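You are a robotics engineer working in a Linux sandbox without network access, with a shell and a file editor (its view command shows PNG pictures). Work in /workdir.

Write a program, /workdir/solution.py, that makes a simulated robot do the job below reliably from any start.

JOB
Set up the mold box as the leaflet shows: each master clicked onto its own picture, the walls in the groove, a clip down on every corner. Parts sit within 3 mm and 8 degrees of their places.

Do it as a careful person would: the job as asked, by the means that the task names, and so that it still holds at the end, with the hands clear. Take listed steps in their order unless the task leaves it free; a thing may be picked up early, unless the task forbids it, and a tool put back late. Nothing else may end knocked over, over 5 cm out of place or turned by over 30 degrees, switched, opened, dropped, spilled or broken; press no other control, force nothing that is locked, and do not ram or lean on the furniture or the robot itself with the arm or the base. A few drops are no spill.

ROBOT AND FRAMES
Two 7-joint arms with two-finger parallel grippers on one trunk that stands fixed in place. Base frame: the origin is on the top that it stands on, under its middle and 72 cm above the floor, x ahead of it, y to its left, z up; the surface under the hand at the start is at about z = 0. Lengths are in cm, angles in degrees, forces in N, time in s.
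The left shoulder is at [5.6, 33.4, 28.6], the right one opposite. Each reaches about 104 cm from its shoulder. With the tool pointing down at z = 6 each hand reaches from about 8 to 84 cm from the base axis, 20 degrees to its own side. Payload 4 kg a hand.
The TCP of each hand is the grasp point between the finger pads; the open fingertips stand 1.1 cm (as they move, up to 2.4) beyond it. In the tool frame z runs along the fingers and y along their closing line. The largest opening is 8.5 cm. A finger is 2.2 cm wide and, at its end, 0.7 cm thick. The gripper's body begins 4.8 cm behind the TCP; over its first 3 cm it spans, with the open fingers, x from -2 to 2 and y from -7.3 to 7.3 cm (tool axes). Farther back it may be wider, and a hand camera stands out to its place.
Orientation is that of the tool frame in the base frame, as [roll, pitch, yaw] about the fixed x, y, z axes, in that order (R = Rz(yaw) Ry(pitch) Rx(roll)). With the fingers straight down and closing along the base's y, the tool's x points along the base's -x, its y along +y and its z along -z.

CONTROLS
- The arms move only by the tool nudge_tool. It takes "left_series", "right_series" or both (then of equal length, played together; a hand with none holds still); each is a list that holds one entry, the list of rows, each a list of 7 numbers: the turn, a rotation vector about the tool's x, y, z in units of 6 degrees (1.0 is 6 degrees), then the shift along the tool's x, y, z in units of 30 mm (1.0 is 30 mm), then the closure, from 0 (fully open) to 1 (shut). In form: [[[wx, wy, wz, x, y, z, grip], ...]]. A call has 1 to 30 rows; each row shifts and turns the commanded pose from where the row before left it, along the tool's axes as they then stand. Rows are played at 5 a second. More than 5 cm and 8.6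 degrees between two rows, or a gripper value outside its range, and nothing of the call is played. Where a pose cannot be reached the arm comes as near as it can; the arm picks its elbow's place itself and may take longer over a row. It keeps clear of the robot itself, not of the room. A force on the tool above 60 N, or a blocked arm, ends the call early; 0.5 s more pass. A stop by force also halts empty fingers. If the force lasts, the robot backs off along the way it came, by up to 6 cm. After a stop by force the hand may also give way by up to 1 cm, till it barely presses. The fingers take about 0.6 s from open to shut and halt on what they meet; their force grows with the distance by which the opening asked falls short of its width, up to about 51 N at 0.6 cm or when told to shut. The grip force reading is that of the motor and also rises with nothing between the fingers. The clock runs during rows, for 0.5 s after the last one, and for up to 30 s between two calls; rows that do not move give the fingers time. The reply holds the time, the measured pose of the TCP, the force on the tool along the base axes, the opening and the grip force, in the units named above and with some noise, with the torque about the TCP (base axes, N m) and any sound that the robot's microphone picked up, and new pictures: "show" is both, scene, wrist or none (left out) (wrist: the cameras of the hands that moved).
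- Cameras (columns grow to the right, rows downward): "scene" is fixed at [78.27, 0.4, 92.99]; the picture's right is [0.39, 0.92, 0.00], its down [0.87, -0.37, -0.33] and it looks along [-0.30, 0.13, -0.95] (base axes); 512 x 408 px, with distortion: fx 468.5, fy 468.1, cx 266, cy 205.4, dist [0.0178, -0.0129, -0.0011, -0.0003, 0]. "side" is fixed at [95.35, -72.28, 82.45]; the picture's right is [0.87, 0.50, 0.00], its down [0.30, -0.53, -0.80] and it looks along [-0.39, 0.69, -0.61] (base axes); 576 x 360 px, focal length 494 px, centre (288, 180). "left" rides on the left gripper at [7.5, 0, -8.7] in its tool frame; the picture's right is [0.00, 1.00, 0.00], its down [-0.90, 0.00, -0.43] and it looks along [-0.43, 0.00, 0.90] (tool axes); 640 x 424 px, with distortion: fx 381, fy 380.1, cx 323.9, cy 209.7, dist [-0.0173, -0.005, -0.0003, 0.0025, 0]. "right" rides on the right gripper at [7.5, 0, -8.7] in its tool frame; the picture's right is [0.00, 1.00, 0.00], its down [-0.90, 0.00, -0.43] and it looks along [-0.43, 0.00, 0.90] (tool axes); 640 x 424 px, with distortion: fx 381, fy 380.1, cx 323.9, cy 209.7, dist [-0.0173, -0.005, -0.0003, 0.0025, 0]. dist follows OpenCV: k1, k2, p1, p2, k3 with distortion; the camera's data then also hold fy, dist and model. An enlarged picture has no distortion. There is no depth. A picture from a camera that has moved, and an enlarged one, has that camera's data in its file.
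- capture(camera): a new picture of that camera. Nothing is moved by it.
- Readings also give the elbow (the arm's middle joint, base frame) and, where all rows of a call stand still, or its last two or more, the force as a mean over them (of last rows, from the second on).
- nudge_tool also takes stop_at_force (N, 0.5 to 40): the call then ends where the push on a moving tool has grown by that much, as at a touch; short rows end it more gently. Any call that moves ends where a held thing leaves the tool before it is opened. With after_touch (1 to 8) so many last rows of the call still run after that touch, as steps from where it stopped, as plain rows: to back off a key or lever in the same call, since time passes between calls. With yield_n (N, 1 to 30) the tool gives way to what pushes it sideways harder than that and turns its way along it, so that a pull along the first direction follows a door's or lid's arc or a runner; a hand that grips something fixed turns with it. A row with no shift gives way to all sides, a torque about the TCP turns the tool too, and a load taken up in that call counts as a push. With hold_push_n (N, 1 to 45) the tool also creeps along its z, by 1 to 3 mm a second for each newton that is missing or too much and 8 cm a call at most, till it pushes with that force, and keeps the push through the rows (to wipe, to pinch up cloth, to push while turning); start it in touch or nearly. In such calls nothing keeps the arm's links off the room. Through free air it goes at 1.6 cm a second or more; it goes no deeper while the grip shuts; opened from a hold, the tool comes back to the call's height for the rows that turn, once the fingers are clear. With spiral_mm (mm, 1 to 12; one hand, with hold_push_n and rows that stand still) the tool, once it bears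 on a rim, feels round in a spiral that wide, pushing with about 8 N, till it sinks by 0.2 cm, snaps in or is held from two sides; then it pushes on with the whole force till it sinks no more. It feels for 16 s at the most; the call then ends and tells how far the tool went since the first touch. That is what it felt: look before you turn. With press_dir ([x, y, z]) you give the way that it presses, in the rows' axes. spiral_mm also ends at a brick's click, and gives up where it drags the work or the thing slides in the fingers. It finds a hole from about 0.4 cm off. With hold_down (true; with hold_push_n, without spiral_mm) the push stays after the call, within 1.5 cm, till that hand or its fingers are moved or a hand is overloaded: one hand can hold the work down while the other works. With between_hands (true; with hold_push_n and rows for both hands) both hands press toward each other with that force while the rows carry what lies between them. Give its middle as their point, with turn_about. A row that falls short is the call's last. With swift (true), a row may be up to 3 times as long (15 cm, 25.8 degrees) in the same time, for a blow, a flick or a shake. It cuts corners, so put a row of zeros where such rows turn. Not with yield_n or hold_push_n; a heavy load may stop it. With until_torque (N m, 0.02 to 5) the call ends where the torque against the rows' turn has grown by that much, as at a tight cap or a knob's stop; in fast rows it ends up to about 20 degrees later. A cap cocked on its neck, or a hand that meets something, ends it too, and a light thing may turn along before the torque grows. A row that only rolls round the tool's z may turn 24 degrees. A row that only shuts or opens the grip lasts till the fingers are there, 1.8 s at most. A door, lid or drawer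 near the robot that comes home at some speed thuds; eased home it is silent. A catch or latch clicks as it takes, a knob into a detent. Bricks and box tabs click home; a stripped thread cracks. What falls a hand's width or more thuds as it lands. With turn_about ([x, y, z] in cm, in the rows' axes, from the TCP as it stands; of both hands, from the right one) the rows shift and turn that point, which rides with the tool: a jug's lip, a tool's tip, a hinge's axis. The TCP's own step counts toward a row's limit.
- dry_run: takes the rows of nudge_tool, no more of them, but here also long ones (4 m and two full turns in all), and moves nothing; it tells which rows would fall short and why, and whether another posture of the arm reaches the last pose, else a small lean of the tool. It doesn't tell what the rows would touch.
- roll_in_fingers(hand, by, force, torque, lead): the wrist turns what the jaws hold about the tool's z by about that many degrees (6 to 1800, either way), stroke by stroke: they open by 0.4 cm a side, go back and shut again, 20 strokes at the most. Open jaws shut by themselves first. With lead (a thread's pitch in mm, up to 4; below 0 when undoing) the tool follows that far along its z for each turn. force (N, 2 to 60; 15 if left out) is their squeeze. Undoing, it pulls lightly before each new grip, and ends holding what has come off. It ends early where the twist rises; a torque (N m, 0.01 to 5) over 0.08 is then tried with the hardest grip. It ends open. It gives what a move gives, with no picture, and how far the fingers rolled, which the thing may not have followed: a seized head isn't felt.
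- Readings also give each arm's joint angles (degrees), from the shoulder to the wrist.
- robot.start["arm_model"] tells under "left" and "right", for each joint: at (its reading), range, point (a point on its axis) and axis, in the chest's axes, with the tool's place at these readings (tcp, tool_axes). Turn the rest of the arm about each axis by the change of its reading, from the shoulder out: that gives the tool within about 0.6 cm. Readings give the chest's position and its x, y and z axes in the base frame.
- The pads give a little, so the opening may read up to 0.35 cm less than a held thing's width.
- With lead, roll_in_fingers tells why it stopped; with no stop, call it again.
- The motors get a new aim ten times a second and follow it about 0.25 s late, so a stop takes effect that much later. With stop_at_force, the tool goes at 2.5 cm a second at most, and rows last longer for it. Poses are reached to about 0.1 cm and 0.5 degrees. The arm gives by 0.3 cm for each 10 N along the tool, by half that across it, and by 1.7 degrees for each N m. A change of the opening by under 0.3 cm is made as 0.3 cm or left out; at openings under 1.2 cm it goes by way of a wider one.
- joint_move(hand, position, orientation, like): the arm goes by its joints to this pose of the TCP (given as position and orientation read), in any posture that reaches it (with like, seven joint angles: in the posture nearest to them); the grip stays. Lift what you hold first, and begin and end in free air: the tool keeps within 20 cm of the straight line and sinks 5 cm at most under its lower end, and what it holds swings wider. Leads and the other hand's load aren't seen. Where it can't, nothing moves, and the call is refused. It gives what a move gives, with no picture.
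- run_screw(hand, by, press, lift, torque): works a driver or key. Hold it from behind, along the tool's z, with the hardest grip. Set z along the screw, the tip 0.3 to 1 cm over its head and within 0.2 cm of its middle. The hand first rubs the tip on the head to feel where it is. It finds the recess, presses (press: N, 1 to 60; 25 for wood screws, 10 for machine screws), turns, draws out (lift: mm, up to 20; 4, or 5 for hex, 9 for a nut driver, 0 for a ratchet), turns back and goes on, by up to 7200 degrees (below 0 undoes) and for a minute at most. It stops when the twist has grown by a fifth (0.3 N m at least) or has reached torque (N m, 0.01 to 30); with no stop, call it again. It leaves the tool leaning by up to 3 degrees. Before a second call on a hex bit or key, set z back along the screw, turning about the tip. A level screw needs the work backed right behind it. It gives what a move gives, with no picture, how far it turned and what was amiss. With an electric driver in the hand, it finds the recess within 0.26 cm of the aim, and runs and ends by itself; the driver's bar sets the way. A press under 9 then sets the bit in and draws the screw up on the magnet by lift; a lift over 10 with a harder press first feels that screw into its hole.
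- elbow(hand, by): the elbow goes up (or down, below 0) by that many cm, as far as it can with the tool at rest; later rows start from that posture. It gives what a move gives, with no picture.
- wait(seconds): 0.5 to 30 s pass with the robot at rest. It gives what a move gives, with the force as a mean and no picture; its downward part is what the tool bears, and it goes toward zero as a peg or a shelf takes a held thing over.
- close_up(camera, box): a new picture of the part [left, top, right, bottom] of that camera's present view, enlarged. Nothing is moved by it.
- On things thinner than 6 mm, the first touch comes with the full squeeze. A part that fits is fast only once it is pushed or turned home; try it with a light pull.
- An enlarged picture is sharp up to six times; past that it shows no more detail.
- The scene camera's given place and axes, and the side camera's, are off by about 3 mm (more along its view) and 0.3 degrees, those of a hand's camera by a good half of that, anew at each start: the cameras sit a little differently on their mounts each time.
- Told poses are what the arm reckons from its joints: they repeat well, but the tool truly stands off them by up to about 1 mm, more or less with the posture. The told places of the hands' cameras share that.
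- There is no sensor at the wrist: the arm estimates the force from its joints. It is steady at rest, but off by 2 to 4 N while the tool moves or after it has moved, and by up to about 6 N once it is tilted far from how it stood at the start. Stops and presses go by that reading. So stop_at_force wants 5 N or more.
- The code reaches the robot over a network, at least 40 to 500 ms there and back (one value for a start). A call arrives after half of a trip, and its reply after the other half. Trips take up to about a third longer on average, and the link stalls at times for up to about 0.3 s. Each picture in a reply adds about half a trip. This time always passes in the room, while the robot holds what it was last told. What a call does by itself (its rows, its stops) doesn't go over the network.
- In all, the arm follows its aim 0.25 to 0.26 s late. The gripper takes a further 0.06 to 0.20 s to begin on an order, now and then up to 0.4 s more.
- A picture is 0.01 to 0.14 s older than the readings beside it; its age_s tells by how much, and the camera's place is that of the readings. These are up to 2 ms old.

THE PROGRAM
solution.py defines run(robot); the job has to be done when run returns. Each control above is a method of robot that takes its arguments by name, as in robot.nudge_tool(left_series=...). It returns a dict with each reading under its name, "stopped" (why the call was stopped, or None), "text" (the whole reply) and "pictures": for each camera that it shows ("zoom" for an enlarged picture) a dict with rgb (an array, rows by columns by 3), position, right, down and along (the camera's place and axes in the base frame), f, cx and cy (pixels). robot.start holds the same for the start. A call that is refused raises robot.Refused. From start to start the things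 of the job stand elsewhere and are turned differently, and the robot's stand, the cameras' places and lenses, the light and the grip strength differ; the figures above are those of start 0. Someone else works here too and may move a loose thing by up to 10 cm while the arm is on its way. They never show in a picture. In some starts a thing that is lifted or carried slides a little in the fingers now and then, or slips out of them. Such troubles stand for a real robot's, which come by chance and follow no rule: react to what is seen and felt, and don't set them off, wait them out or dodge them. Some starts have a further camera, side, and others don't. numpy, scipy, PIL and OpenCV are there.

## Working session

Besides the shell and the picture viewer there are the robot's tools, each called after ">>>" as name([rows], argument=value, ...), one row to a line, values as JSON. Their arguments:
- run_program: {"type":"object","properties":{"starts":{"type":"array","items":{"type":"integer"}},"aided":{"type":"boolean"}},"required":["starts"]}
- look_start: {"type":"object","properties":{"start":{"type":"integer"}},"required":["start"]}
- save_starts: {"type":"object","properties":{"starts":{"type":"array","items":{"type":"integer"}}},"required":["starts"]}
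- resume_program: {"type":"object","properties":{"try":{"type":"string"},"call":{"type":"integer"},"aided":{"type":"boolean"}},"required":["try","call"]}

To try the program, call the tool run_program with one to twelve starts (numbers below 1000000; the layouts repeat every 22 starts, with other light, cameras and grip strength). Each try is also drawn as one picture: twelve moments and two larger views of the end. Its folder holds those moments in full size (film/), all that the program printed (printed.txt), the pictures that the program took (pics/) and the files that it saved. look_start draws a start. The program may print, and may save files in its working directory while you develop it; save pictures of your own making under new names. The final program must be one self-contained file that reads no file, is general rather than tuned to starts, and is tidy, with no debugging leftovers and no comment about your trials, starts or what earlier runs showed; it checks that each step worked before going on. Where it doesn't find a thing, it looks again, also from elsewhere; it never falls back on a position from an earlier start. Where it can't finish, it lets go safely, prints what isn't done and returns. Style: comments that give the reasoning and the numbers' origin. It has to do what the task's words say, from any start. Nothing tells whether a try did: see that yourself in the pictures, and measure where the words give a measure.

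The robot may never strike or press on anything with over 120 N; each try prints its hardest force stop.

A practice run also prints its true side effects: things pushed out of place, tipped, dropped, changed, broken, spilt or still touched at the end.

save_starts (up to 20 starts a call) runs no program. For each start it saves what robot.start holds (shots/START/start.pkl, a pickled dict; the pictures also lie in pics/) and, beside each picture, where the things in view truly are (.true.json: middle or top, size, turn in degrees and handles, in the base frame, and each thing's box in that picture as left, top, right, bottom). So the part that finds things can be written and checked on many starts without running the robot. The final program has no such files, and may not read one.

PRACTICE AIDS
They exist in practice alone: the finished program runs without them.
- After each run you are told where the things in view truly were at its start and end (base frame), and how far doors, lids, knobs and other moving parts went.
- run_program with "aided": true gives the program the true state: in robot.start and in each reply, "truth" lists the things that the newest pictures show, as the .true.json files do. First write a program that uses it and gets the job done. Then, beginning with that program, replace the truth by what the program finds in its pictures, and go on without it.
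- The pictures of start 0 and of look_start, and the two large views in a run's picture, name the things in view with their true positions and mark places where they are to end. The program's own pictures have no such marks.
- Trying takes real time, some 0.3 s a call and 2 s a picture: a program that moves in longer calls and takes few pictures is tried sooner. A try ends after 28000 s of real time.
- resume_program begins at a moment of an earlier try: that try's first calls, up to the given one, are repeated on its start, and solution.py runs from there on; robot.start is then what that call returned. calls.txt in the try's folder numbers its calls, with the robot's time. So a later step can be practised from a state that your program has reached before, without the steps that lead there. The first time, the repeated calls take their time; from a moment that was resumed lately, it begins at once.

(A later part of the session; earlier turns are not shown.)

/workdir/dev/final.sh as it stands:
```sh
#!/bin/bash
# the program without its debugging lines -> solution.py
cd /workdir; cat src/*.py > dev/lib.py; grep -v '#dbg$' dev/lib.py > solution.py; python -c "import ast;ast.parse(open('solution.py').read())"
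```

```bash
cd /workdir && python dev/odd.py 031_start1030 031_start1024 031_start1040 031_start1046 | grep -v " teal \| plan \| dry "
```

```text
== 031_start1030
#108 219s plate right [(0.23), (0.99), (0.99)] 86 <0.00 -0.43 0.00|0.0 0.0 1.7> [o030]
#136 258s plate right [(0.61), (0.98), (0.98)] 92 <0.00 0.40 0.00|0.0 0.0 1.4> [o037]
#170 310s lowered long wall 1.5 [ 0.3 -0.7  1.5] [0.27 0.11 0.  ] <0.06 -0.01 -0.00|-0.1 -0.7 -0.3>
#173 315s sounded 0.72
#184 328s lowered long wall 0.79 [ 0.4 -0.1  1.8] [ 0.2  -0.01  0.37] <-0.00 0.10 0.00|0.3 -0.1 0.0>
#185 331s   > nudge_tool {hold_push_n: 12, spiral_mm: 3} [stopped in row 5 (left hand): it sank and bears again, or is held from two sides; the comm]
#185 331s spiral -0.0 [1.  0.  1.1] <-0.01 -0.01 -0.00|-0.0 0.0 -0.2> the left tool went since the first touch: [0.08, -0.05, -0.8] / stopped in row 5 (left hand): it sank and bears again, o
#203 354s load 0.65 <0.00 -0.06 0.00|-0.0 0.0 0.4> 0.47 TRUE [39.2, 2.8, 5.6] y49.0 t0 <39.38 2.73 6.71|-0.2 0.1 48.5> [o052]
#211 365s lowered long wall 1.04 [ 1.3 -0.1  2.7] [0.29 0.11 0.07] <0.05 -0.03 -0.00|0.0 -0.0 0.2>
#214 370s sounded 1.06
#225 384s lowered long wall 0.78 [1.  0.1 2.6] [0.18 0.23 0.11] <-0.02 -0.05 -0.00|-0.3 -0.4 -0.3>
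#226 387s   > nudge_tool {hold_push_n: 12, spiral_mm: 3} [stopped in row 5 (left hand): it sank and bears again, or is held from two sides; the comm]
#226 387s spiral 0.02 [ 0.8 -1.2  1.9] <-0.20 -0.03 0.00|-0.3 -0.1 0.1> the left tool went since the first touch: [0.11, 0.15, -0.74] / stopped in row 5 (left hand): it sank and bears again,
#245 420s   > nudge_tool {hold_push_n: 8, spiral_mm: 3} [stopped in row 5 (left hand): it sank and bears again, or is held from two sides; the comm]
#245 420s spiral <0.19 0.27 -1.38|0.8 -0.1 -0.2> the left tool went since the first touch: [-0.36, 0.13, 0.0] / stopped in row 5 (left hand): it sank and bears again, or is held from
#245 420s rested short wall <0.19 0.27 -1.38|0.8 -0.1 -0.2> TRUE [29.1, -13.7, 3.4] y45.0 t1
#272 462s lowered short wall 0.8 [ 1.3 -0.4  2.1] [0.22 0.23 0.12] <-0.04 -0.03 0.00|-0.1 -0.1 -0.1>
#275 472s sounded 0.8
#303 513s plate left [(0.78), (0.78), (0.78)] 53 <0.02 0.04 0.00|0.0 0.0 -0.1> [o073]
#315 532s plate left [(0.72), (0.73), (0.72)] 49 <-0.01 0.04 0.00|0.0 0.0 -0.1> [o075]
#396 642s rested clip <0.03 0.11 -0.01|-0.3 -0.1 0.1> TRUE [38.1, 12.5, 1.9] y50.0 t4
#450 723s rested clip <0.04 0.05 0.01|-0.1 -0.0 -0.2> TRUE [58.1, 1.3, 1.8] y50.0 t0
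press [34, 22, 34, 12, 14, 12, 16] low [0.14, 0.17, 0.15, 1.5, 0.79, 1.04, 0.78, 0.8, -0.05, 0.03, 0.31, 0.25, 0.27, 0.24]
== 031_start1024
#165 292s lowered long wall 2.06 [0.7 0.4 1.6] [-0.07  0.29 -0.04] <0.04 0.02 0.00|-0.3 0.1 -0.1>
#168 296s sounded 1.27
#179 310s lowered long wall 0.74 [ 1.2  1.1 -0.4] [-0.14  0.08 -0.01] <0.03 0.04 0.00|0.1 0.0 0.2>
#180 327s spiral -0.04 [-1.4  1.9  7. ] <0.06 0.40 0.00|-0.3 0.3 0.5> the right tool went since the first touch: [0.32, 0.05, -0.01]
#184 332s plate right [(0.48), (0.91), (0.91)] 104 <-0.06 -0.43 0.00|0.0 0.0 0.3> [o046]
#205 360s lowered long wall 1.08 [ 1.4 -0.6  2.7] [ 0.17  0.15 -0.02] <-0.05 -0.00 -0.00|0.0 -0.1 -0.0>
#208 364s sounded 1.08
#239 409s   > nudge_tool {hold_push_n: 8, spiral_mm: 3} [stopped in row 5 (right hand): it sank and bears again, or is held from two sides; the com]
#239 409s spiral <-0.10 0.06 -1.40|-0.1 0.0 -0.2> the right tool went since the first touch: [0.1, -0.08, -1.41] / stopped in row 5 (right hand): it sank and bears again, or is held fro
#239 409s rested short wall <-0.10 0.06 -1.40|-0.1 0.0 -0.2> TRUE [50.5, -19.1, 3.4] y-91.0 t0
#263 446s lowered short wall 0.75 [0.2 0.2 1.8] [ 0.09  0.09 -0.11] <-0.03 -0.05 -0.00|-0.1 -0.1 0.3>
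#266 456s sounded 0.76
#305 522s plate left [(0.79), (0.79), (0.79)] 48 <0.01 -0.04 0.00|0.0 0.0 -0.1> [o075]
#386 631s load 0.95 <-0.04 -0.00 0.40|0.1 -0.2 -0.1> 2.59 TRUE [54.7, -6.5, 8.9] y-91.0 t0 <54.59 -6.49 8.83|-0.0 0.2 179.2> [o095]
#408 667s sight left clip ((0.82), 1, <45.27 31.86 1.30|-93.6 -49.6 -93.6>, <-1.60 0.05 0.48|-11.4 -62.9 20.6>) TRUE [45.1, 31.8, 1.3] y146.0 t90 [o098]
#425 696s rested clip <-0.01 0.03 0.00|0.1 0.2 -0.0> TRUE [53.7, 15.2, 2.1] y-1.0 t20
press [17, 26, 27, 12, 16, 17, 16] low [0.05, 0.1, 0.02, 2.06, 0.74, 1.08, -0.0, 0.75, 0.0, 0.02, 0.36, 0.35, 0.25, 0.33]
== 031_start1040
#97 211s rested heart <-0.03 0.10 0.07|-0.3 -0.3 -0.1> TRUE [36.3, 10.7, 1.6] y45.0 t1
#188 350s lowered long wall 0.72 [ 0.4 -0.3  1.1] [ 0.11  0.18 -0.09] <0.03 0.01 -0.00|-0.0 -0.0 0.2>
#191 355s sounded 0.73
#219 392s load 0.58 <0.00 0.01 0.00|-0.0 -0.0 -0.2> 0.49 TRUE [39.4, 3.0, 5.7] y45.0 t0 <39.31 2.93 6.77|-0.2 -0.0 44.9> [o056]
#226 402s lowered long wall 1.11 [ 1.3 -0.9  2.1] [0.11 0.31 0.07] <-0.06 0.02 0.00|-0.0 0.0 -0.2>
#229 407s sounded 1.11
#256 462s spiral <0.50 0.28 -1.43|-0.6 0.4 2.0> the left tool went since the first touch: [-0.55, -0.11, -0.02]
#256 462s rested short wall <0.50 0.28 -1.43|-0.6 0.4 2.0> TRUE [23.8, -8.9, 3.4] y44.0 t1
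#263 470s sight left short wall ((0.69), (0.87), <23.62 -9.10 3.40|-0.0 0.0 44.3>, <-0.62 0.40 -0.00|0.0 -0.0 -0.5>) TRUE [23.7, -9.0, 3.4] y45.0 t0 [o065]
#282 504s lowered short wall 0.79 [0.4 0.3 1.3] [-0.02  0.11  0.08] <0.03 -0.03 0.00|0.4 -0.0 0.0>
#285 514s sounded 0.79
#319 569s plate left [(0.74), (0.74), (0.74)] 50 <-0.01 -0.05 0.00|0.0 0.0 -0.1> [o079]
press [34, 18, 28, 20, 20, 13, 19] low [0.09, 0.12, 0.19, 0.72, -0.08, 1.11, -0.03, 0.79, -0.02, 0.01, 0.25, 0.3, 0.23, 0.3]
== 031_start1046
#175 304s lowered long wall 0.64 [-0.7  2.9  1.6] [-0.55 -0.08  0.07] <0.06 0.11 0.00|-0.1 0.0 -0.2>
#178 309s sounded 0.67
#212 353s lowered long wall 1.05 [-1.1  1.8  3.2] [-0.24 -0.18 -0.03] <0.06 0.05 -0.00|0.2 0.1 -0.1>
#215 358s sounded 1.06
#246 418s spiral <-0.07 -0.27 -1.41|-0.5 0.4 0.8> the right tool went since the first touch: [-0.27, -0.12, -0.01]
#246 418s rested short wall <-0.07 -0.27 -1.41|-0.5 0.4 0.8> TRUE [50.3, -19.1, 3.4] y-90.0 t0
#269 454s lowered short wall 0.83 [-1.   2.4  3.6] [-0.39 -0.12  0.04] <-0.01 -0.03 0.00|0.0 -0.3 -0.2>
#272 464s sounded 0.8
#308 525s plate left [(0.78), (0.78), (0.78)] 50 <0.07 -0.01 0.00|0.0 0.0 -0.0> [o075]
#422 687s sight left clip ((0.69), 1, <45.14 31.88 1.30|31.7 108.9 108.9>, <-1.54 -0.16 0.61|37.7 -51.5 -60.3>) TRUE [45.1, 31.8, 1.3] y145.0 t90 [o098]
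#438 713s rested clip <0.00 0.02 -0.03|-0.1 0.2 0.1> TRUE [54.0, 14.8, 2.1] y2.0 t20
press [30, 36, 26, 18, 18, 17, 17] low [0.13, 0.08, 0.13, 0.64, -0.0, 1.05, -0.01, 0.83, -0.02, 0.04, 0.27, 0.32, 0.34, 0.28]
```

```bash
cd /workdir && dev/final.sh && python /tmp/unused.py; awk 'length>120{print FILENAME": "FNR": "length": "$0}' solution.py; wc -l solution.py
```

```text
unused def __matmul__
unused def __call__
no self use find_plate
no self use ease
no self use press
undefined set()
line lengths Counter({100: 76, 110: 39, 120: 19, 130: 1})
solution.py: 92: 124:     return Pose(np.mean([pose.p for pose in poses], 0), Rotation.from_matrix([pose.R for pose in poses]).mean().as_matrix())
solution.py: 471: 128:     guesses = [slid(PLATE, [guess.shifted(deeper * ray) @ flat(0, 0, 0, yaw) for yaw in (-1.5, 0, 1.5)], view, square(1.8, 0.1))
solution.py: 692: 129:             view.blockers = moved(fingers(self.hand.opening - 0.25 * (self.hand.opening > 1), self.hand.opening), self.hand.pose)
solution.py: 1040: 137:                 for fit in self.fits(kind, view, search(shape, view, middle, slack, 2 + (kind in WALLS) if attitudes else 8, attitudes)):
solution.py: 1083: 121:         _, _, stats, middles = cv2.connectedComponentsWithStats(cv2.morphologyEx(teal, cv2.MORPH_CLOSE, np.ones((5, 5))))
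solution.py: 1133: 122:         return tool.R[2, 2] < -0.5 and gap(self.boxes(tool), [Box.between((-99, -99, -99), (99, 99, -TOUCH_DOWN))]) > 0.11
solution.py: 1306: 124:                 camera.correction = camera.mount.inverse() @ bench.plate @ seen.inverse() @ camera.mount @ camera.correction
solution.py: 1315: 121:         view.blockers += [part.box for part in self.bench.parts if (part.kind in WALLS or part.seat) and part is not but]
solution.py: 1326: 121:             kind, fits = part.kind, bench.fits(part.kind, view, [slid(part.shape, [part.pose], view, square(0.8, 0.05))])
solution.py: 1362: 124:             if kind in PEG_X and fit.quality < 0.85 and np.linalg.norm(fit.pose.p - bench.plate((PEG_X[kind], 0, 0.5))) < 2:
solution.py: 1364: 121:             if not close and any(old.kind == kind and alike(old.shape, old.pose, fit.pose, 1.0) for old in self.mirages):
solution.py: 1450: 123:     return sorted((grip for grip in GRIPS[kind] if grip.pose.R[2, 2] < -0.99 and gap(grip.boxes(grip.pose), boxes) > 0.08),
solution.py: 1482: 122:                 cost += 2 * self.blindness(hand, part.pose @ grip.pose, part) + 1.5 * max(self.mishaps[hand, grip] - 1, 0)
solution.py: 1491: 125:         ways = [(self.cost(hand, grip, self.release_pose(part, twin) @ held.inverse(), part, -0.15), twin) for twin in twins]
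solution.py: 1530: 129:                     for cost, hand, grip in itertools.islice(self.picks(part, lambda grip: grip.can_stand(part.shape), room), 16)
solution.py: 1557: 123:         poses = [pose for pose in poses if self.bench.clearance(hand.boxes(pose), part) > 1 and hand.strain(pose) < np.inf]
solution.py: 1588: 124:             pose = refine(shape, part.pose, [far, near], COARSE[2:] + FINE, motions([Z] if level else [X, Y, Z], [X, Y, Z]))
solution.py: 1655: 127:             gaps = np.array([[gap([outline.moved(Pose(t * step))], [box]) for box in obstacles] for t in np.linspace(0, 1, 6)])
solution.py: 1764: 121:         qualities = [Fit(SOCKET, refine(SOCKET, pose @ twin, [view], FINE, motions([], [X, Y, Z])), [view], 0.02).quality
2027 solution.py
```

```bash
cd /workdir && sed -n 1,320p solution.py
```

```text
"""Set up the mold box: masters onto their pegs, walls into the groove, clips on the corners.

Everything is located by fitting the edges of small 3-D models to pictures. Lengths are in
cm and angles in degrees; a part's frame sits in its middle, with z up when it is upright.
"""
import collections
import contextlib
import copy
import functools
import itertools

import cv2
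import numpy as np
from scipy.optimize import least_squares
from scipy.spatial.transform import Rotation


# ---------------------------------------------------------------------------------- poses

X, Y, Z = np.eye(3)
DOWN = np.diag([-1.0, 1.0, -1.0])  # the tool's axes with the fingers down, closing along y


def unit(v):
    return v / np.maximum(np.linalg.norm(v, axis=-1, keepdims=True), 1e-12)


def turn(vector):
    """The rotation matrix of a rotation vector in degrees."""
    return Rotation.from_rotvec(vector, degrees=True).as_matrix()


def turn_vector(R):
    return Rotation.from_matrix(R).as_rotvec(degrees=True)


def angle_between(a, b):
    return np.degrees(np.arccos(np.clip(unit(a) @ unit(b), -1, 1)))


def swing(a, b):
    """The rotation vector that takes direction a to direction b by the shortest way."""
    axis = np.cross(a, b)
    if np.linalg.norm(axis) < 1e-9:
        axis = np.cross(a, X if abs(unit(a)[0]) < 0.9 else Y)
    return unit(axis) * angle_between(a, b)


def heading(v):
    return np.degrees(np.arctan2(v[1], v[0]))


class Pose:
    """A rigid placement; a @ b chains two of them, and pose(points) maps points."""

    def __init__(self, p=(0, 0, 0), R=np.eye(3)):
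        self.p, self.R = np.array(p, float), np.array(R, float)

    def __matmul__(self, other):
        return Pose(self(other.p), self.R @ other.R)

    def __call__(self, points):
        return np.asarray(points, float) @ self.R.T + self.p

    def inverse(self):
        return Pose(-self.R.T @ self.p, self.R.T)

    def shifted(self, step):
        return Pose(self.p + step, self.R)

    def raised(self, height):
        """The pose, lifted to this height if it is lower."""
        return self.shifted(max(height - self.p[2], 0) * Z)

    def tilt(self):
        return angle_between(self.R[:, 2], Z)

    def levelled(self):
        return Pose(self.p, turn(swing(self.R[:, 2], Z)) @ self.R)


def flat(x, y, z, yaw=0.0):
    return Pose((x, y, z), turn(yaw * Z))


def turned(a, b):
    """The angle between two poses."""
    return np.degrees(np.arccos(np.clip((np.trace(a.R.T @ b.R) - 1) / 2, -1, 1)))


def mean_pose(poses):
    return Pose(np.mean([pose.p for pose in poses], 0), Rotation.from_matrix([pose.R for pose in poses]).mean().as_matrix())


class Box:
    """An oriented box, as an obstacle or as something that hides edges."""

    def __init__(self, pose, half):
        self.pose, self.half = pose, np.array(half, float)

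    @staticmethod
    def between(low, high):
        low, high = np.array(low, float), np.array(high, float)
        return Box(Pose((low + high) / 2), abs(high - low) / 2)

    def moved(self, pose):
        return Box(pose @ self.pose, self.half)

    def hides(self, points, eye):
        """For each point, whether the box cuts its line of sight from the eye."""
        back = self.pose.inverse()
        start = back(eye)
        ray = back(points) - start
        ray[abs(ray) < 1e-9] = 1e-9
        a, b = (-self.half - start) / ray, (self.half - start) / ray
        enter, leave = np.minimum(a, b).max(1), np.maximum(a, b).min(1)
        return (enter < leave) & (enter < 1) & (leave > 0)


def moved(boxes, pose):
    return [box.moved(pose) for box in boxes]


def gap(ours, theirs):
    """A lower bound of the least distance between two sets of boxes (separating axes)."""
    Ra, pa, ha = (np.array(v)[:, None] for v in zip(*[(b.pose.R.T, b.pose.p, b.half) for b in ours]))
    Rb, pb, hb = (np.array(v)[None] for v in zip(*[(b.pose.R.T, b.pose.p, b.half) for b in theirs]))
    Ra, Rb = np.broadcast_arrays(Ra, Rb)
    crossed = np.cross(Ra[:, :, :, None], Rb[:, :, None]).reshape(*Ra.shape[:2], 9, 3)
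    axes = np.concatenate([Ra, Rb, unit(crossed + 1e-9 * Z)], axis=2)
    reach = sum((abs(axes @ R.swapaxes(2, 3)) * h[:, :, None]).sum(3) for R, h in ((Ra, ha), (Rb, hb)))
    return (abs(axes @ (pb - pa)[..., None])[..., 0] - reach).max(2).min()


# --------------------------------------------------------------------------------- models
# All sizes were measured in enlarged pictures from a calibrated hand camera.

BOARD_HALF, BOARD_TOP = (30, 16), 1.0  # the board lies on the table, whose top is z = 0
PLATE_HALF, PLATE_TOP = (7.5, 5.75), 2.4
GROOVE_X, GROOVE_Y = 6.0, 4.25  # the groove's middle lines
GROOVE_HALF, GROOVE_DEPTH = 0.27, 0.8
PEG_X = {"heart": -3.7, "star": 0.0, "drop": 3.7}
PEG_HEIGHT = 0.5
SOCKET_HALF = 0.315
MASTER_HALF = 0.55
WALL_HALF = 2.4
WALL_LENGTHS = {"long wall": 6.25, "short wall": 3.95}  # half of each
CLIP_HALF, CLIP_SLOT = 0.8, 1.0  # half its height; the depth of its crossed slots


def rectangle(a, b, centre=(0, 0)):
    return np.array([(a, b), (-a, b), (-a, -b), (a, -b)], float) + centre


def arc(centre, radius, start, end):
    a = np.radians(np.linspace(start, end, int(abs(end - start) / 14) + 1))
    return np.c_[np.cos(a), np.sin(a)] * radius + centre


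def heart_outline():
    lobe = arc((0.69, 0.535), 0.815, -41.0, 147.8)
    return np.vstack([[(0, -1.5)], lobe, lobe[-2::-1] * (-1, 1)])


def star_outline():
    a = np.radians(90 + 36 * np.arange(10))
    return np.c_[np.cos(a), np.sin(a)] * np.tile([1.58, 0.845], 5)[:, None]


def drop_outline():
    return np.vstack([[(0, 1.6)], arc((0, -0.4), 1.08, 147.3, 392.7)])


def ring(outline, z):
    return np.c_[outline, np.full(len(outline), z)]


def loft(*rings):
    """The edges (start, end, normal, normal) of a solid through rings that run anticlockwise
    and are listed from the bottom up."""
    n = len(rings[0])
    sides = [unit(np.cross(np.roll(a, -1, 0) - a, b - a)) for a, b in zip(rings, rings[1:])]
    faces = [np.tile(-Z, (n, 1)), *sides, np.tile(Z, (n, 1))]
    edges = []
    for k, a in enumerate(rings):
        edges += zip(a, np.roll(a, -1, 0), faces[k], faces[k + 1])
    for a, b, side in zip(rings, rings[1:], sides):
        edges += zip(a, b, side, np.roll(side, 1, 0))
    return edges


def drawn(outline, z, normal=Z):
    """The edges of a figure in a level face."""
    points = ring(outline, z)
    return [(a, b, normal, normal) for a, b in zip(points, np.roll(points, -1, 0))]


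class Shape:
    """Points along a thing's edges, and the prisms (outline, bottom, top) that it is made of."""

    CELL = 0.04  # the grid on which the thing hides its own edges
    ROUND = np.cos(np.radians(25))  # faces that meet at a flatter angle form a curved side

    def __init__(self, edges, prisms=(), spacing=0.15, symmetry=(np.eye(3),)):
        rows = []
        for a, b, n1, n2 in edges:
            length = np.linalg.norm(b - a)
            count = max(1, round(length / spacing))
            rows += [(a + (b - a) * (i + 0.5) / count, (b - a) / length, n1, n2, length / count)
                     for i in range(count)]
        self.points, self.tangents, self.n1, self.n2, self.lengths = map(np.array, zip(*rows))
        meet = (self.n1 * self.n2).sum(1)
        self.curved = (meet > self.ROUND) & (meet < 0.9999)
        self.corners = np.array([p for edge in edges for p in edge[:2]])
        self.box = Box.between(self.corners.min(0), self.corners.max(0))
        self.radius = np.linalg.norm(self.corners, axis=1).max()
        self.symmetry = symmetry
        self.solid = None
        if prisms:
            self.cells = int(self.radius / self.CELL) + 2
            self.solid = np.zeros((2 * self.cells,) * 3, bool)
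            for outline, bottom, top in prisms:
                layer = np.zeros(self.solid.shape[:2], np.uint8)
                cv2.fillPoly(layer, [self.cell(outline)[:, ::-1].astype(np.int32)], 1)
                # Shrunk by a cell, so that a face doesn't hide its own edges.
                layer = cv2.erode(layer, np.ones((3, 3), np.uint8)) > 0
                self.solid[layer, self.cell(bottom) + 1:self.cell(top)] = True

    def cell(self, points):
        return np.clip(np.floor(np.divide(points, self.CELL)).astype(int) + self.cells,
                       0, 2 * self.cells - 1)

    def visible(self, eye):
        """Which edge points show from an eye given in the thing's frame."""
        rays = unit(eye - self.points)
        a, b = (rays * self.n1).sum(1), (rays * self.n2).sum(1)
        seen = np.where(self.curved, a * b < 0, np.maximum(a, b) > 0.02)
        if self.solid is not None:
            steps = np.arange(0.1, 1.5 * self.radius, 0.14)[:, None, None]
            seen[seen] = ~self.solid[tuple(self.cell(self.points[seen] + steps * rays[seen]).T)].any(1)
        return seen

    def silhouette(self):
        """The same thing without the edges inside its outline."""
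        shape = copy.copy(self)
        shape.curved = np.ones_like(self.curved)
        return shape

    def nearest_twin(self, pose, other):
        """Of the poses in which the thing looks the same, the one turned most like the other."""
        return max((Pose(pose.p, pose.R @ S) for S in self.symmetry),
                   key=lambda twin: np.trace(twin.R.T @ other.R))


def turns_about_z(count):
    return [turn(360 / count * i * Z) for i in range(count)]


def master_shape(outline, socket=True, symmetry=1):
    edges = loft(ring(outline, -MASTER_HALF), ring(outline, MASTER_HALF))
    if socket:
        edges += drawn(rectangle(SOCKET_HALF, SOCKET_HALF), -MASTER_HALF, -Z)
    return Shape(edges, [(outline, -MASTER_HALF, MASTER_HALF)], symmetry=turns_about_z(symmetry))


def clip_shape(shoulder):
    """A square cap on four chamfered legs. The shoulder is its profile, as (half width, z)."""
    roof = CLIP_SLOT - CLIP_HALF
    edges = loft(*[ring(rectangle(half, half), z) for half, z in [(1.3, roof), *shoulder]])
    prisms = [(rectangle(1.27, 1.27), roof, CLIP_HALF - 0.04)]
    for centre in rectangle(0.79, 0.79):
        leg = rectangle(0.51, 0.51, centre)
        foot = rectangle(0.31, 0.31, centre)
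        edges += [edge for edge in loft(ring(foot, -CLIP_HALF), ring(leg, 0.2 - CLIP_HALF), ring(leg, roof))
                  if edge[3][2] < 0.5]  # but not the leg's top, which lies against the cap
        prisms += [(leg, 0.2 - CLIP_HALF, roof), (foot, -CLIP_HALF, 0)]
    return Shape(edges, prisms, symmetry=turns_about_z(4))


def wall_shape(half_length, sunk=0.0):
    """A pane 5 mm thick, chamfered all round at top and bottom, so the same either way up."""
    levels = [(0, sunk - WALL_HALF)] if sunk else [(0.14, -WALL_HALF), (0, 0.15 - WALL_HALF)]
    levels += [(0, WALL_HALF - 0.15), (0.14, WALL_HALF)]
    return Shape(loft(*[ring(rectangle(half_length - less, 0.25 - less), z) for less, z in levels]),
                 spacing=0.3, symmetry=[np.eye(3), *turn(180 * np.eye(3))])


@functools.cache
def plate_shape(*masters):
    """The rim, both lips of the groove, and the three pictures or the tops of the masters that
    cover them. The frame is in the plate's top face."""
    edges = drawn(rectangle(*PLATE_HALF), 0)
    for lip in (-GROOVE_HALF, GROOVE_HALF):
        edges += drawn(rectangle(GROOVE_X + lip, GROOVE_Y + lip), 0)
    for name, outline in OUTLINES.items():
        size, z = (1, 2 * MASTER_HALF) if name in masters else (0.985, 0)
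        edges += drawn(size * outline + (PEG_X[name], 0), z)
    return Shape(edges, spacing=0.3)


OUTLINES = {"heart": heart_outline(), "star": star_outline(), "drop": drop_outline()}
SHAPES = {
    "heart": master_shape(OUTLINES["heart"]),
    "star": master_shape(OUTLINES["star"], symmetry=5),
    "drop": master_shape(OUTLINES["drop"]),
    "clip": clip_shape([(1.28, CLIP_HALF - 0.03)]),  # from afar its rounded edges look sharp
    **{kind: wall_shape(half) for kind, half in WALL_LENGTHS.items()},
}
# For measuring from close by. Edges that show through a wall would mislead.
EXACT = {**SHAPES, "clip": clip_shape(arc((1.12, CLIP_HALF - 0.18), 0.18, 0, 90)),
         **{kind: SHAPES[kind].silhouette() for kind in WALL_LENGTHS}}
IN_SEAT = {**EXACT, **{kind: wall_shape(half, GROOVE_DEPTH).silhouette() for kind, half in WALL_LENGTHS.items()}}
PLATE = plate_shape()
SOCKET = Shape(drawn(rectangle(SOCKET_HALF, SOCKET_HALF), -MASTER_HALF, -Z), spacing=0.05)
BOARD = Shape(loft(*[ring(rectangle(*BOARD_HALF), z) for z in (-BOARD_TOP, 0)]), spacing=1.5)


# --------------------------------------------------------------------------------- vision

class View:
```

```bash
cd /workdir && sed -n 320,850p solution.py
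```

```text
class View:
    """A picture without distortion, and the pose of its camera (right, down, along)."""

    def __init__(self, picture, correction=Pose(), blockers=()):
        rgb = np.ascontiguousarray(picture["rgb"], np.uint8)
        self.f = picture["f"]
        self.centre = np.array([picture["cx"], picture["cy"]]) - 0.5  # pixels count from a corner
        if "dist" in picture:
            K = np.array([[self.f, 0, self.centre[0]], [0, self.f, self.centre[1]], [0, 0, 1]])
            lens = K.copy()
            lens[1, 1] = picture.get("fy", self.f)
            rgb = cv2.undistort(rgb, lens, np.array(picture["dist"], float), None, K)
        self.rgb = rgb
        self.smooth = cv2.GaussianBlur(rgb.astype(np.float32), (0, 0), 0.9)
        self.size = np.array(rgb.shape[1::-1])
        u, _, vt = np.linalg.svd(np.array([picture["right"], picture["down"], picture["along"]]).T)
        self.told = Pose(picture["position"], u @ vt)
        self.camera = self.told @ correction
        self.blockers = list(blockers)

    def project(self, points):
        local = (points - self.camera.p) @ self.camera.R
        return self.f * local[..., :2] / np.maximum(local[..., 2:], 1e-3) + self.centre

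    def ray(self, pixel):
        return unit(self.camera.R @ np.append((pixel - self.centre) / self.f, 1))

    def on_level(self, pixel, z):
        ray = self.ray(pixel)
        return self.camera.p + ray * (z - self.camera.p[2]) / ray[2]

    def shows(self, points):
        pixels = self.project(points)
        seen = ((pixels > 3) & (pixels < self.size - 4)).all(1)
        for box in self.blockers:
            seen &= ~box.hides(points, self.camera.p)
        return seen

    def falls_on(self, boxes, points):
        """For each point, whether its line of sight meets one of the boxes, before or behind it."""
        eye = self.camera.p
        return np.any([np.zeros(len(points), bool)] + [box.hides(2 * points - eye, eye) for box in boxes], 0)

    def outline(self, points):
        """The pixels within the outline of the points."""
        mask = np.zeros(self.rgb.shape[:2], np.uint8)
        cv2.fillConvexPoly(mask, cv2.convexHull(np.clip(self.project(points), -1e4, 1e4).round().astype(np.int32)), 1)
        return mask > 0

    def cover(self, image, points):
        """The image's mean over the outline of the points, and the area of that in square cm."""
        values = image[self.outline(points)]
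        return (values.sum() / max(len(values), 1),
                len(values) * (np.linalg.norm(points.mean(0) - self.camera.p) / self.f) ** 2)

    def sample(self, pixels, image=None):
        pixels = np.asarray(pixels, np.float32)
        return cv2.remap(self.smooth if image is None else image, pixels[..., 0], pixels[..., 1],
                         cv2.INTER_LINEAR, borderMode=cv2.BORDER_REPLICATE)


EDGE_STEP = 3.0  # grey levels a pixel at which a step counts as half an edge; grain gives 1


def edge_offsets(shape, pose, view, reach):
    """Looks across each visible model edge, by about reach cm, for an edge in the picture.

    Returns the points, the direction in space in which each was measured, how far off the
    picture's edge lies (cm), how clear it is (0 to 1) and the length that the point stands for.
    """
    index = np.flatnonzero(shape.visible(pose.inverse()(view.camera.p)))
    index = index[view.shows(pose(shape.points[index]))]
    points = pose(shape.points[index])
    if len(points) == 0:
        return points, points, *np.zeros((3, 0))
    pixels = view.project(points)
    along = view.project(points + 0.01 * shape.tangents[index] @ pose.R.T) - pixels
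    scale = view.f / np.maximum((points - view.camera.p) @ view.camera.R[:, 2], 1.0)
    lengths = shape.lengths[index] * np.minimum(np.linalg.norm(along, axis=1) / (0.01 * scale), 1)
    along = unit(along)
    across = along[:, ::-1] * (1, -1)
    spread = np.maximum(reach * scale, 1.2)[:, None]
    steps = np.arange(-int(2.2 * spread.max()) - 3, int(2.2 * spread.max()) + 4)
    lines = pixels[:, None] + steps[:, None] * across[:, None]
    profile = sum(view.sample(lines + side * along[:, None]) for side in (-2, 0, 2)) / 3
    slope = np.linalg.norm(profile[:, 2:] - profile[:, :-2], axis=2) / 2
    before, here, after = slope[:, :-2], slope[:, 1:-1], slope[:, 2:]
    peak = (here >= before) & (here > after)
    offsets = steps[2:-2] + 0.5 * (before - after) / np.minimum(before - 2 * here + after, -1e-6)
    clear = peak * here ** 2 / (here ** 2 + EDGE_STEP ** 2) * np.exp(-0.5 * (offsets / spread) ** 2)
    chosen = np.arange(len(points)), clear.argmax(1)
    normals = across @ view.camera.R[:, :2].T
    rays = points - view.camera.p
    normals -= np.outer((normals * rays).sum(1) / (rays @ view.camera.R[:, 2]), view.camera.R[:, 2])
    return points, normals, np.where(peak[chosen], offsets[chosen], 0) / scale, clear[chosen], lengths


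class Fit:
    """A pose and how well the pictures bear it out.

    quality is the share of the model's visible edges that were found. merit ranks rival
    poses: it is the length of edge found less the length of edge missed.
    """

    def __init__(self, shape, pose, views, tolerance=0.04):
        found = [edge_offsets(shape, pose, view, tolerance)[3:] for view in views]
        clear, lengths = (np.concatenate(v) for v in zip(*found))
        self.pose = pose
        self.length = lengths.sum()
        self.quality = clear @ lengths / max(self.length, 1e-6)
        self.merit = (self.quality - 0.45) * self.length


def best(fits):
    return max(fits, key=lambda fit: fit.merit, default=None)


def solve(J, offsets, weights, reach, damping, pull=0.0):
    """The step that best explains the offsets; those that stay large count less."""
    step = np.zeros(J.shape[1])
    for _ in range(4):
        trust = weights / (1 + ((offsets - J @ step) / (0.4 * reach)) ** 2)
        step = np.linalg.solve(J.T @ (J * trust[:, None]) + np.diag(damping), J.T @ (trust * offsets) + pull)
    return step


def nudged(pose, step):
    return Pose(pose.p + step[3:], turn(np.degrees(step[:3])) @ pose.R)


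def motions(turns, shifts):
    """Rows (turn in radians, shift; base axes) for turning about and shifting along these axes."""
    return np.array([[*axis, 0, 0, 0] for axis in turns] + [[0, 0, 0, *axis] for axis in shifts])


def refine(shape, pose, views, reaches, freedom=np.eye(6)):
    """Draws the model's edges onto the pictures' edges, searching less far in each round."""
    for reach in reaches:
        points, normals, offsets, clear, lengths = (
            np.concatenate(v) for v in zip(*[edge_offsets(shape, pose, view, reach) for view in views]))
        if len(points) < 8:
            break
        J = np.c_[np.cross(points - pose.p, normals), normals] @ freedom.T
        damping = np.full(len(freedom), 0.02 * reach)  # holds still what the edges don't determine
        pose = nudged(pose, solve(J, offsets, lengths * clear, reach, damping) @ freedom)
    return pose


def plate_in(view, guess):
    """The plate's pose for a camera whose own pose may be several millimetres off in any way."""
    ray = unit(guess.p - view.camera.p)
    guesses = [slid(PLATE, [guess.shifted(deeper * ray) @ flat(0, 0, 0, yaw) for yaw in (-1.5, 0, 1.5)], view, square(1.8, 0.1))
               for deeper in np.arange(-0.9, 1, 0.3)]
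    return best([Fit(PLATE, refine(PLATE, guess, [view], COARSE + FINE), [view]) for guess in guesses]).pose


def calibrate(views, guess):
    """How a hand's camera sits on its mount, and where the plate is, from views all round it."""
    marks = border(GROOVE_X, GROOVE_Y, spacing=3)
    pixels = [view.project(plate_in(view, guess)(marks)) for view in views]
    play = np.repeat([np.radians(0.2), 0.2], 3)  # of the mount

    def misfit(x):
        errors = [x[3:] / play]
        for view, seen in zip(views, pixels):
            view.camera = view.told @ nudged(Pose(), x[3:])
            errors.append((view.project(nudged(guess, x[:3] @ SLIDING)(marks)) - seen).ravel() / 0.6)  # pixels
        return np.concatenate(errors)

    x = least_squares(misfit, np.zeros(9), x_scale=np.r_[0.01, 1, 1, play]).x
    misfit(x)
    return nudged(Pose(), x[3:]), nudged(guess, x[:3] @ SLIDING)


SLIDING = motions([Z], [X, Y])  # of what lies on a level surface
COARSE, FINE = (0.2, 0.14, 0.1, 0.07), (0.07, 0.05, 0.035, 0.025, 0.025)
BINS = 8  # edge directions that the searches tell apart


def edge_maps(image, blur):
    """For each of BINS directions, how near each pixel is to an edge that runs that way."""
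    gx, gy = (cv2.Sobel(image, cv2.CV_32F, *order, scale=1 / 8) for order in ((1, 0), (0, 1)))
    xx, yy, xy = (gx * gx).sum(2), (gy * gy).sum(2), (gx * gy).sum(2)
    strength, direction = xx + yy, 0.5 * np.arctan2(2 * xy, xx - yy) + np.pi / 2
    strength = strength / (strength + (2 * EDGE_STEP) ** 2)
    return np.array([cv2.GaussianBlur(strength * np.cos(direction - np.pi * k / BINS) ** 12, (0, 0), blur)
                     for k in range(BINS)], np.float32)


def direction_bins(along):
    return np.round(np.arctan2(along[..., 1], along[..., 0]) * BINS / np.pi).astype(int) % BINS


def slid(shape, poses, view, shifts):
    """Of all the poses under all the shifts, the one whose edges lie best on the picture's.

    Unlike refine, this isn't caught by a neighbouring edge that runs the same way.
    """
    maps = edge_maps(view.smooth, max(0.05 * view.f / np.linalg.norm(poses[0].p - view.camera.p), 1.2))
    found = []
    for pose in poses:
        index = np.flatnonzero(shape.visible(pose.inverse()(view.camera.p)))
        index = index[view.shows(pose(shape.points[index]))]
        points = pose(shape.points[index])
        along = view.project(points + 0.01 * shape.tangents[index] @ pose.R.T) - view.project(points)
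        pixels = np.clip(np.round(view.project(points + shifts[:, None])).astype(int), 0, view.size - 1)
        scores = maps[direction_bins(along), pixels[..., 1], pixels[..., 0]] @ (
            shape.lengths[index] * np.linalg.norm(along, axis=1))
        found.append((scores.max(), pose.shifted(shifts[scores.argmax()])))
    return max(found, key=lambda pair: pair[0])[1]


def sphere(count):
    """Directions spread evenly over the sphere."""
    z = 1 - (2 * np.arange(count) + 1) / count
    a = np.pi * (3 - 5 ** 0.5) * np.arange(count)
    return np.c_[np.sqrt(1 - z * z) * np.cos(a), np.sqrt(1 - z * z) * np.sin(a), z]


def search(shape, view, near, slack, count, attitudes=None):
    """The likeliest poses of a part within slack cm of near, in one of the attitudes or in any.

    The picture is re-projected to look straight at the part. Its edges as seen from each
    direction (12 degrees apart) are then tried at every roll and shift.
    """
    scale, roll = (12, 10) if shape.radius < 3 else (5, 5)  # pixels a centimetre; degrees
    distance = np.linalg.norm(near - view.camera.p)
    axes = turn(swing(view.camera.R[:, 2], near - view.camera.p)) @ view.camera.R
    shifts = int(slack * scale)
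    half = int(1.2 * shape.radius * scale) + shifts + 2
    grid = (np.mgrid[-half:half + 1, -half:half + 1][::-1].transpose(1, 2, 0) / scale) @ axes[:, :2].T + near
    blurred = cv2.GaussianBlur(view.smooth, (0, 0), 0.35 * view.f / distance / scale)
    maps = edge_maps(view.sample(view.project(grid), blurred), 0.8)
    maps = (maps - 0.12) * view.shows(grid.reshape(-1, 3)).reshape(grid.shape[:2])
    windows = np.lib.stride_tricks.sliding_window_view(maps, (2 * shifts + 1,) * 2, axis=(1, 2))
    if attitudes is None:
        rolls = turn(np.outer(np.arange(0, 360, roll), Z))
        facings = [rolls @ turn(swing(eye, -Z)) for eye in sphere(290)
                   if heading(eye) % 360 <= 360 / len(shape.symmetry)]
    else:
        facings = [(axes.T @ R)[None] for R in attitudes]
    guesses = []
    for facing in facings:
        seen = np.flatnonzero(shape.visible(-distance * facing[0, 2]))
        points = shape.points[seen] @ facing.swapaxes(1, 2)
        along = shape.tangents[seen] @ facing.swapaxes(1, 2)
        weights = (shape.lengths[seen] * np.linalg.norm(along[0, :, :2], axis=1)).astype(np.float32)
        cells = np.round(scale * points[..., :2] / (1 + points[..., 2:] / distance)).astype(int) + half - shifts
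        cells = np.clip(cells, 0, windows.shape[1] - 1)
        scores = np.einsum("rnij,n->rij", windows[direction_bins(along), cells[..., 1], cells[..., 0]], weights)
        scores = scores.reshape(len(facing), -1)
        guesses += zip(scores.max(1), scores.argmax(1), facing)
    guesses.sort(key=lambda guess: -guess[0])
    poses = [Pose(near + axes[:, :2] @ (np.array(divmod(shift, 2 * shifts + 1)[::-1]) - shifts) / scale, axes @ R)
             for _, shift, R in guesses[:40 * count]]
    return distinct(shape, poses, count)


def scan(view, image, inside, outside, places, yaws):
    """Of the level poses on a grid, the one in which the image is evenly high at the inside
    points and evenly low at the outside ones."""
    found = []
    for yaw in yaws:
        values = []
        for points in (inside, outside):
            points = places[:, None] + points @ turn(yaw * Z).T
            hidden = ~view.shows(points.reshape(-1, 3)).reshape(points.shape[:2])
            values.append(np.ma.array(view.sample(view.project(points), image), mask=hidden))
        high, low = values
        scores = (high.mean(1) - low.mean(1) - (high.std(1) + low.std(1)) / 2) * high.count(1) ** 0.3
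        found.append((scores.filled(-1e9).max(), yaw, scores.filled(-1e9).argmax()))
    _, yaw, index = max(found)
    return flat(*places[index], yaw)


def lattice(xs, ys, z):
    return np.array([(x, y, z) for x in xs for y in ys])


def square(half, step):
    return lattice(*[np.arange(-half, half + step / 2, step)] * 2, 0)


def border(a, b, z=0.0, spacing=2.0):
    """Points along a level rectangle."""
    return Shape(drawn(rectangle(a, b), z), spacing=spacing).points


def alike(shape, a, b, distance=0.4, angle=20):
    return np.linalg.norm(a.p - b.p) < distance and turned(shape.nearest_twin(a, b), b) < angle


def distinct(shape, poses, count):
    kept = []
    for pose in poses:
        if len(kept) < count and not any(alike(shape, pose, other) for other in kept):
            kept.append(pose)
    return kept


# ---------------------------------------------------------------------------------- robot

class Setback(Exception):
    """A step didn't go as planned; the job goes on after a fresh look."""


FULL_OPENING = 8.5
WRIST = 28.0  # from the TCP back to the wrist's joints
UPPER_ARM, FOREARM = 42.1, 31.4


def fingertip(opening):
    """How far the fingertips stand beyond the TCP; each swings on a link 5.75 cm long."""
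    return np.sqrt(5.75 ** 2 - (opening / 2 - 0.55) ** 2) - 3.3


def fingers(narrow, wide):
    """Boxes in the tool frame around pads, finger ends and links, between two openings."""
    tip, inner, outer = fingertip(narrow), narrow / 2, wide / 2
    return [box for s in (-1, 1) for box in (
        Box.between((-1.1, s * inner, tip - 3.75), (1.1, s * (outer + 0.7), tip)),
        Box.between((-0.8, s * inner, tip - 3.75), (0.8, s * (outer + 1.35), tip - 0.55)),
        Box.between((-2.0, s * inner, -7.8), (2.0, s * (outer + 3.2), tip - 3.75)))]


HAND_BODY = [Box.between((-4.6, -4.6, -WRIST - 4), (4.6, 4.6, -5.5)),
             Box.between((-7.0, -3.5, -13.0), (0.0, 3.5, -7.0)),
             Box.between((0.0, -4.6, -18.0), (10.5, 4.6, -6.5))]  # the camera


def tool_axes(yaw, lean=(0, 0, 0)):
    return turn(lean) @ turn(yaw * Z) @ DOWN


def yaw_and_lean(R):
    lean = swing(-Z, R[:, 2])
    return heading((turn(-lean) @ R @ DOWN)[:, 0]), lean


def rows_through(poses, closure):
    return [[*(turn_vector(a.R.T @ b.R) / 6).tolist(), *((b.p - a.p) @ a.R / 3).tolist(), closure]
            for a, b in zip(poses, poses[1:])]


class Camera:
    """A fixed camera, or with a hand the one that rides on it."""

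    def __init__(self, robot, name, hand=None):
        self.robot, self.name, self.hand = robot, name, hand
        self.frame = View(robot.start["pictures"][name])
        self.mount = hand.pose.inverse() @ self.frame.told if hand else self.frame.told
        self.correction = Pose()

    def whole(self):
        return self.view(self.robot.capture(camera=self.name), self.name)

    def zoom(self, points, margin):
        """An enlarged picture that shows the points with margin cm around them."""
        self.frame.camera = self.hand.pose @ self.mount if self.hand else self.mount
        points = np.reshape(points, (-1, 3))
        pixels = self.frame.project(points)
        border = margin * self.frame.f / np.linalg.norm(points.mean(0) - self.frame.camera.p)
        box = np.clip([pixels.min(0) - border, pixels.max(0) + border], 0, self.frame.size)
        if (box[1] - box[0]).min() < 12:
            return self.whole()
        return self.view(self.robot.close_up(camera=self.name, box=box.astype(int).ravel().tolist()), "zoom")

    def view(self, reply, name):
        view = View(reply["pictures"][name], self.correction)
        if self.hand:
            self.hand.correct(view.told @ self.mount.inverse())
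            # The pads overlap what they hold by about 1 mm each.
            view.blockers = moved(fingers(self.hand.opening - 0.25 * (self.hand.opening > 1), self.hand.opening), self.hand.pose)
        return view


class Hand:
    """One arm. Its moves start from the measured pose, so a repeated move closes the loop."""

    def __init__(self, robot, side):
        self.robot, self.side = robot, side
        self.snapped = False
        self.error = Pose()
        self.note(robot.start)
        self.outward = 1 if side == "left" else -1
        self.shoulder = self.reply["chest position"] + np.array(self.reply["arm_model"][side]["point"][1])
        self.closure = 0.0
        self.parked = False
        self.load = None
        self.camera = Camera(robot, side, self)

    def reading(self, name):
        return np.array(self.reply[f"{self.side}_{name}"], float)

    def note(self, reply):
        self.reply = reply
        self.reckoned = Pose(self.reading("position"),
                             Rotation.from_euler("xyz", self.reading("orientation"), degrees=True).as_matrix())
        self.pose = Pose(self.reckoned.p + self.error.p, self.error.R @ self.reckoned.R)
        self.snapped |= "snap" in reply["text"] or "click" in reply["text"]

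    def correct(self, pose):
        """The readings and the camera's told pose differ by about 1 mm, with the posture. Things
        are measured by the camera, so the readings that follow are shifted to agree with it."""
        self.error = Pose(pose.p - self.reckoned.p, pose.R @ self.reckoned.R.T)
        self.pose = pose

    @property
    def opening(self):
        return float(self.reading("gripper_width"))

    def boxes(self, pose):
        """The room that the hand and its load take up in this pose."""
        boxes = fingers(self.opening, self.opening) + HAND_BODY
        if self.load:
            boxes.append(self.load.part.shape.box.moved(self.load.held))
        return moved(boxes, pose)

    def limbs(self, pose):
        """Upper arm and forearm as vectors, with the elbow straight up."""
        reach = pose.p - WRIST * pose.R[:, 2] - self.shoulder
        span = np.linalg.norm(reach)
        rise = np.arccos(min((UPPER_ARM ** 2 + span ** 2 - FOREARM ** 2) / (2 * UPPER_ARM * span), 0.999))
        upper = UPPER_ARM * turn(np.degrees(rise) * unit(np.cross(reach, Z))) @ unit(reach)
        return upper, reach - upper

    def upper_arm(self, pose):
        upper = self.limbs(pose)[0]
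        return Box(Pose(self.shoulder + 0.6 * upper, turn(swing(X, upper))), (0.4 * UPPER_ARM, 4, 4))

    def twist(self, pose, near=160):
        """The tool's turn about its own axis. The last joint reads about 160 less this."""
        twist = self.outward * heading(-self.limbs(pose)[1] @ pose.R)
        return (twist - near + 180) % 360 - 180 + near

    def strain(self, pose):
        """0 for a comfortable pose, 1 and more near a joint's limit, infinite beyond it."""
        upper, forearm = self.limbs(pose)
        # Each row: a measure, where it begins to be uncomfortable, and its limit.
        shares = [(value - easy) / (limit - easy) for value, easy, limit in (
            (np.linalg.norm(upper + forearm), 55, 72.5),
            (np.linalg.norm(upper + forearm), 38, 26),
            (abs(self.twist(pose) - 160), 110, 150),
            (angle_between(forearm, pose.R[:, 2]), 95, 114),
            (angle_between(forearm, pose.R[:, 2]), 30, 12))]
        return np.inf if max(shares) > 1 else 2 * (np.maximum(shares, 0) ** 2).sum()

    def facing(self, p, twist):
        """The pose with the fingers down at p and this twist."""
        return Pose(p, tool_axes(heading(p - self.shoulder) + self.outward * twist))

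    def path(self, stops, step=4.0, angle=8.0):
        """Poses from the present one through the stops, turning the way the last joint allows."""
        poses = [self.pose]
        twist = self.twist(self.pose, 160 - self.reading("joint angles")[6])
        for a, b in zip(poses + stops, stops):
            (yaw, lean), (end_yaw, end_lean) = yaw_and_lean(a.R), yaw_and_lean(b.R)

            def between(t, spin):
                return Pose(a.p + t * (b.p - a.p), tool_axes(yaw + t * spin, lean + t * (end_lean - lean)))

            spin, start = (end_yaw - yaw + 180) % 360 - 180, twist
            for t in (0.25, 0.5, 0.75, 1):
                twist = self.twist(between(t, spin), twist)
            if abs(twist - start) > 15:
                spin += self.outward * (self.twist(b) - twist)
                twist = self.twist(b)
            count = int(max(np.linalg.norm(b.p - a.p) / step,
                            (abs(spin) + np.linalg.norm(end_lean - lean)) / angle)) + 1
            poses += [between(t, spin) for t in np.linspace(0, 1, count + 1)[1:]]
        return poses

    def can_pass(self, *stops, alone=False):
        """Asks the robot whether the arm could go through these poses; with alone, as if the
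        other arm weren't there."""
        for coarseness in (1, 2, 4):
            rows = rows_through(self.path(list(stops), 15 * coarseness, 40 * coarseness), self.closure)
            if len(rows) <= 30:
                break
        try:
            text = self.robot.dry_run(**{f"{self.side}_series": [rows]})["text"]
        except self.robot.Refused:
            return True  # too long to be tried; each move checks its own arrival
        return "fall short" not in text or alone and "other arm" in text

    def play(self, rows, **options):
        """Plays rows and returns why they were stopped, or None."""
        self.parked = False
        for i in range(0, len(rows), 30):
            self.note(self.robot.nudge_tool(**{f"{self.side}_series": [rows[i:i + 30]]}, **options))
            if self.load and abs(self.opening - self.load.width) > 0.2:
                part = self.load.part
                part.keyed = part.kind != "star"
                if self.opening < 0.25:
                    self.load = None
                raise Setback(f"the {part.kind} slipped {'in' if self.load else 'out of'} the fingers")
            if self.reply["stopped"]:
                return self.reply["stopped"]
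        return None

    def stay(self, count, **options):
        return self.play([[0.0] * 6 + [self.closure]] * count, **options)

    def move(self, *stops, step=4.0):
        """A move through free air."""
        poses = self.path(list(stops), step)
        stopped = self.play(rows_through(poses + poses[-1:] * 2, self.closure))  # two rows to come to rest
        if stopped:
            raise Setback(f"the {self.side} arm was stopped: {stopped}")

    def settle(self, goal, within=0.03):
        """Repeats a move until the joints' friction no longer holds the tool off the goal."""
        for _ in range(5):
            if np.linalg.norm(goal.p - self.pose.p) < within and turned(goal, self.pose) < 15 * within:
                return
            self.move(goal)
        if np.linalg.norm(goal.p - self.pose.p) > within + 0.5 or turned(goal, self.pose) > 15 * within + 4:
            raise Setback(f"the {self.side} arm doesn't reach its goal")

    def feel(self, goal, force=7, step=0.3):
        """Goes slowly towards the goal, and tells whether it met something on the way."""
        return self.play(rows_through(self.path([goal], step), self.closure), stop_at_force=force) is not None

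    def jaws(self, opening):
        self.closure = float(np.clip(1 - opening / FULL_OPENING, 0, 1))
        self.stay(3)

# ---------------------------------------------------------------------------------- bench

KIT = {"star": 1, "heart": 1, "drop": 1, "long wall": 2, "short wall": 2, "clip": 4}
WALLS = ("long wall", "short wall")
```

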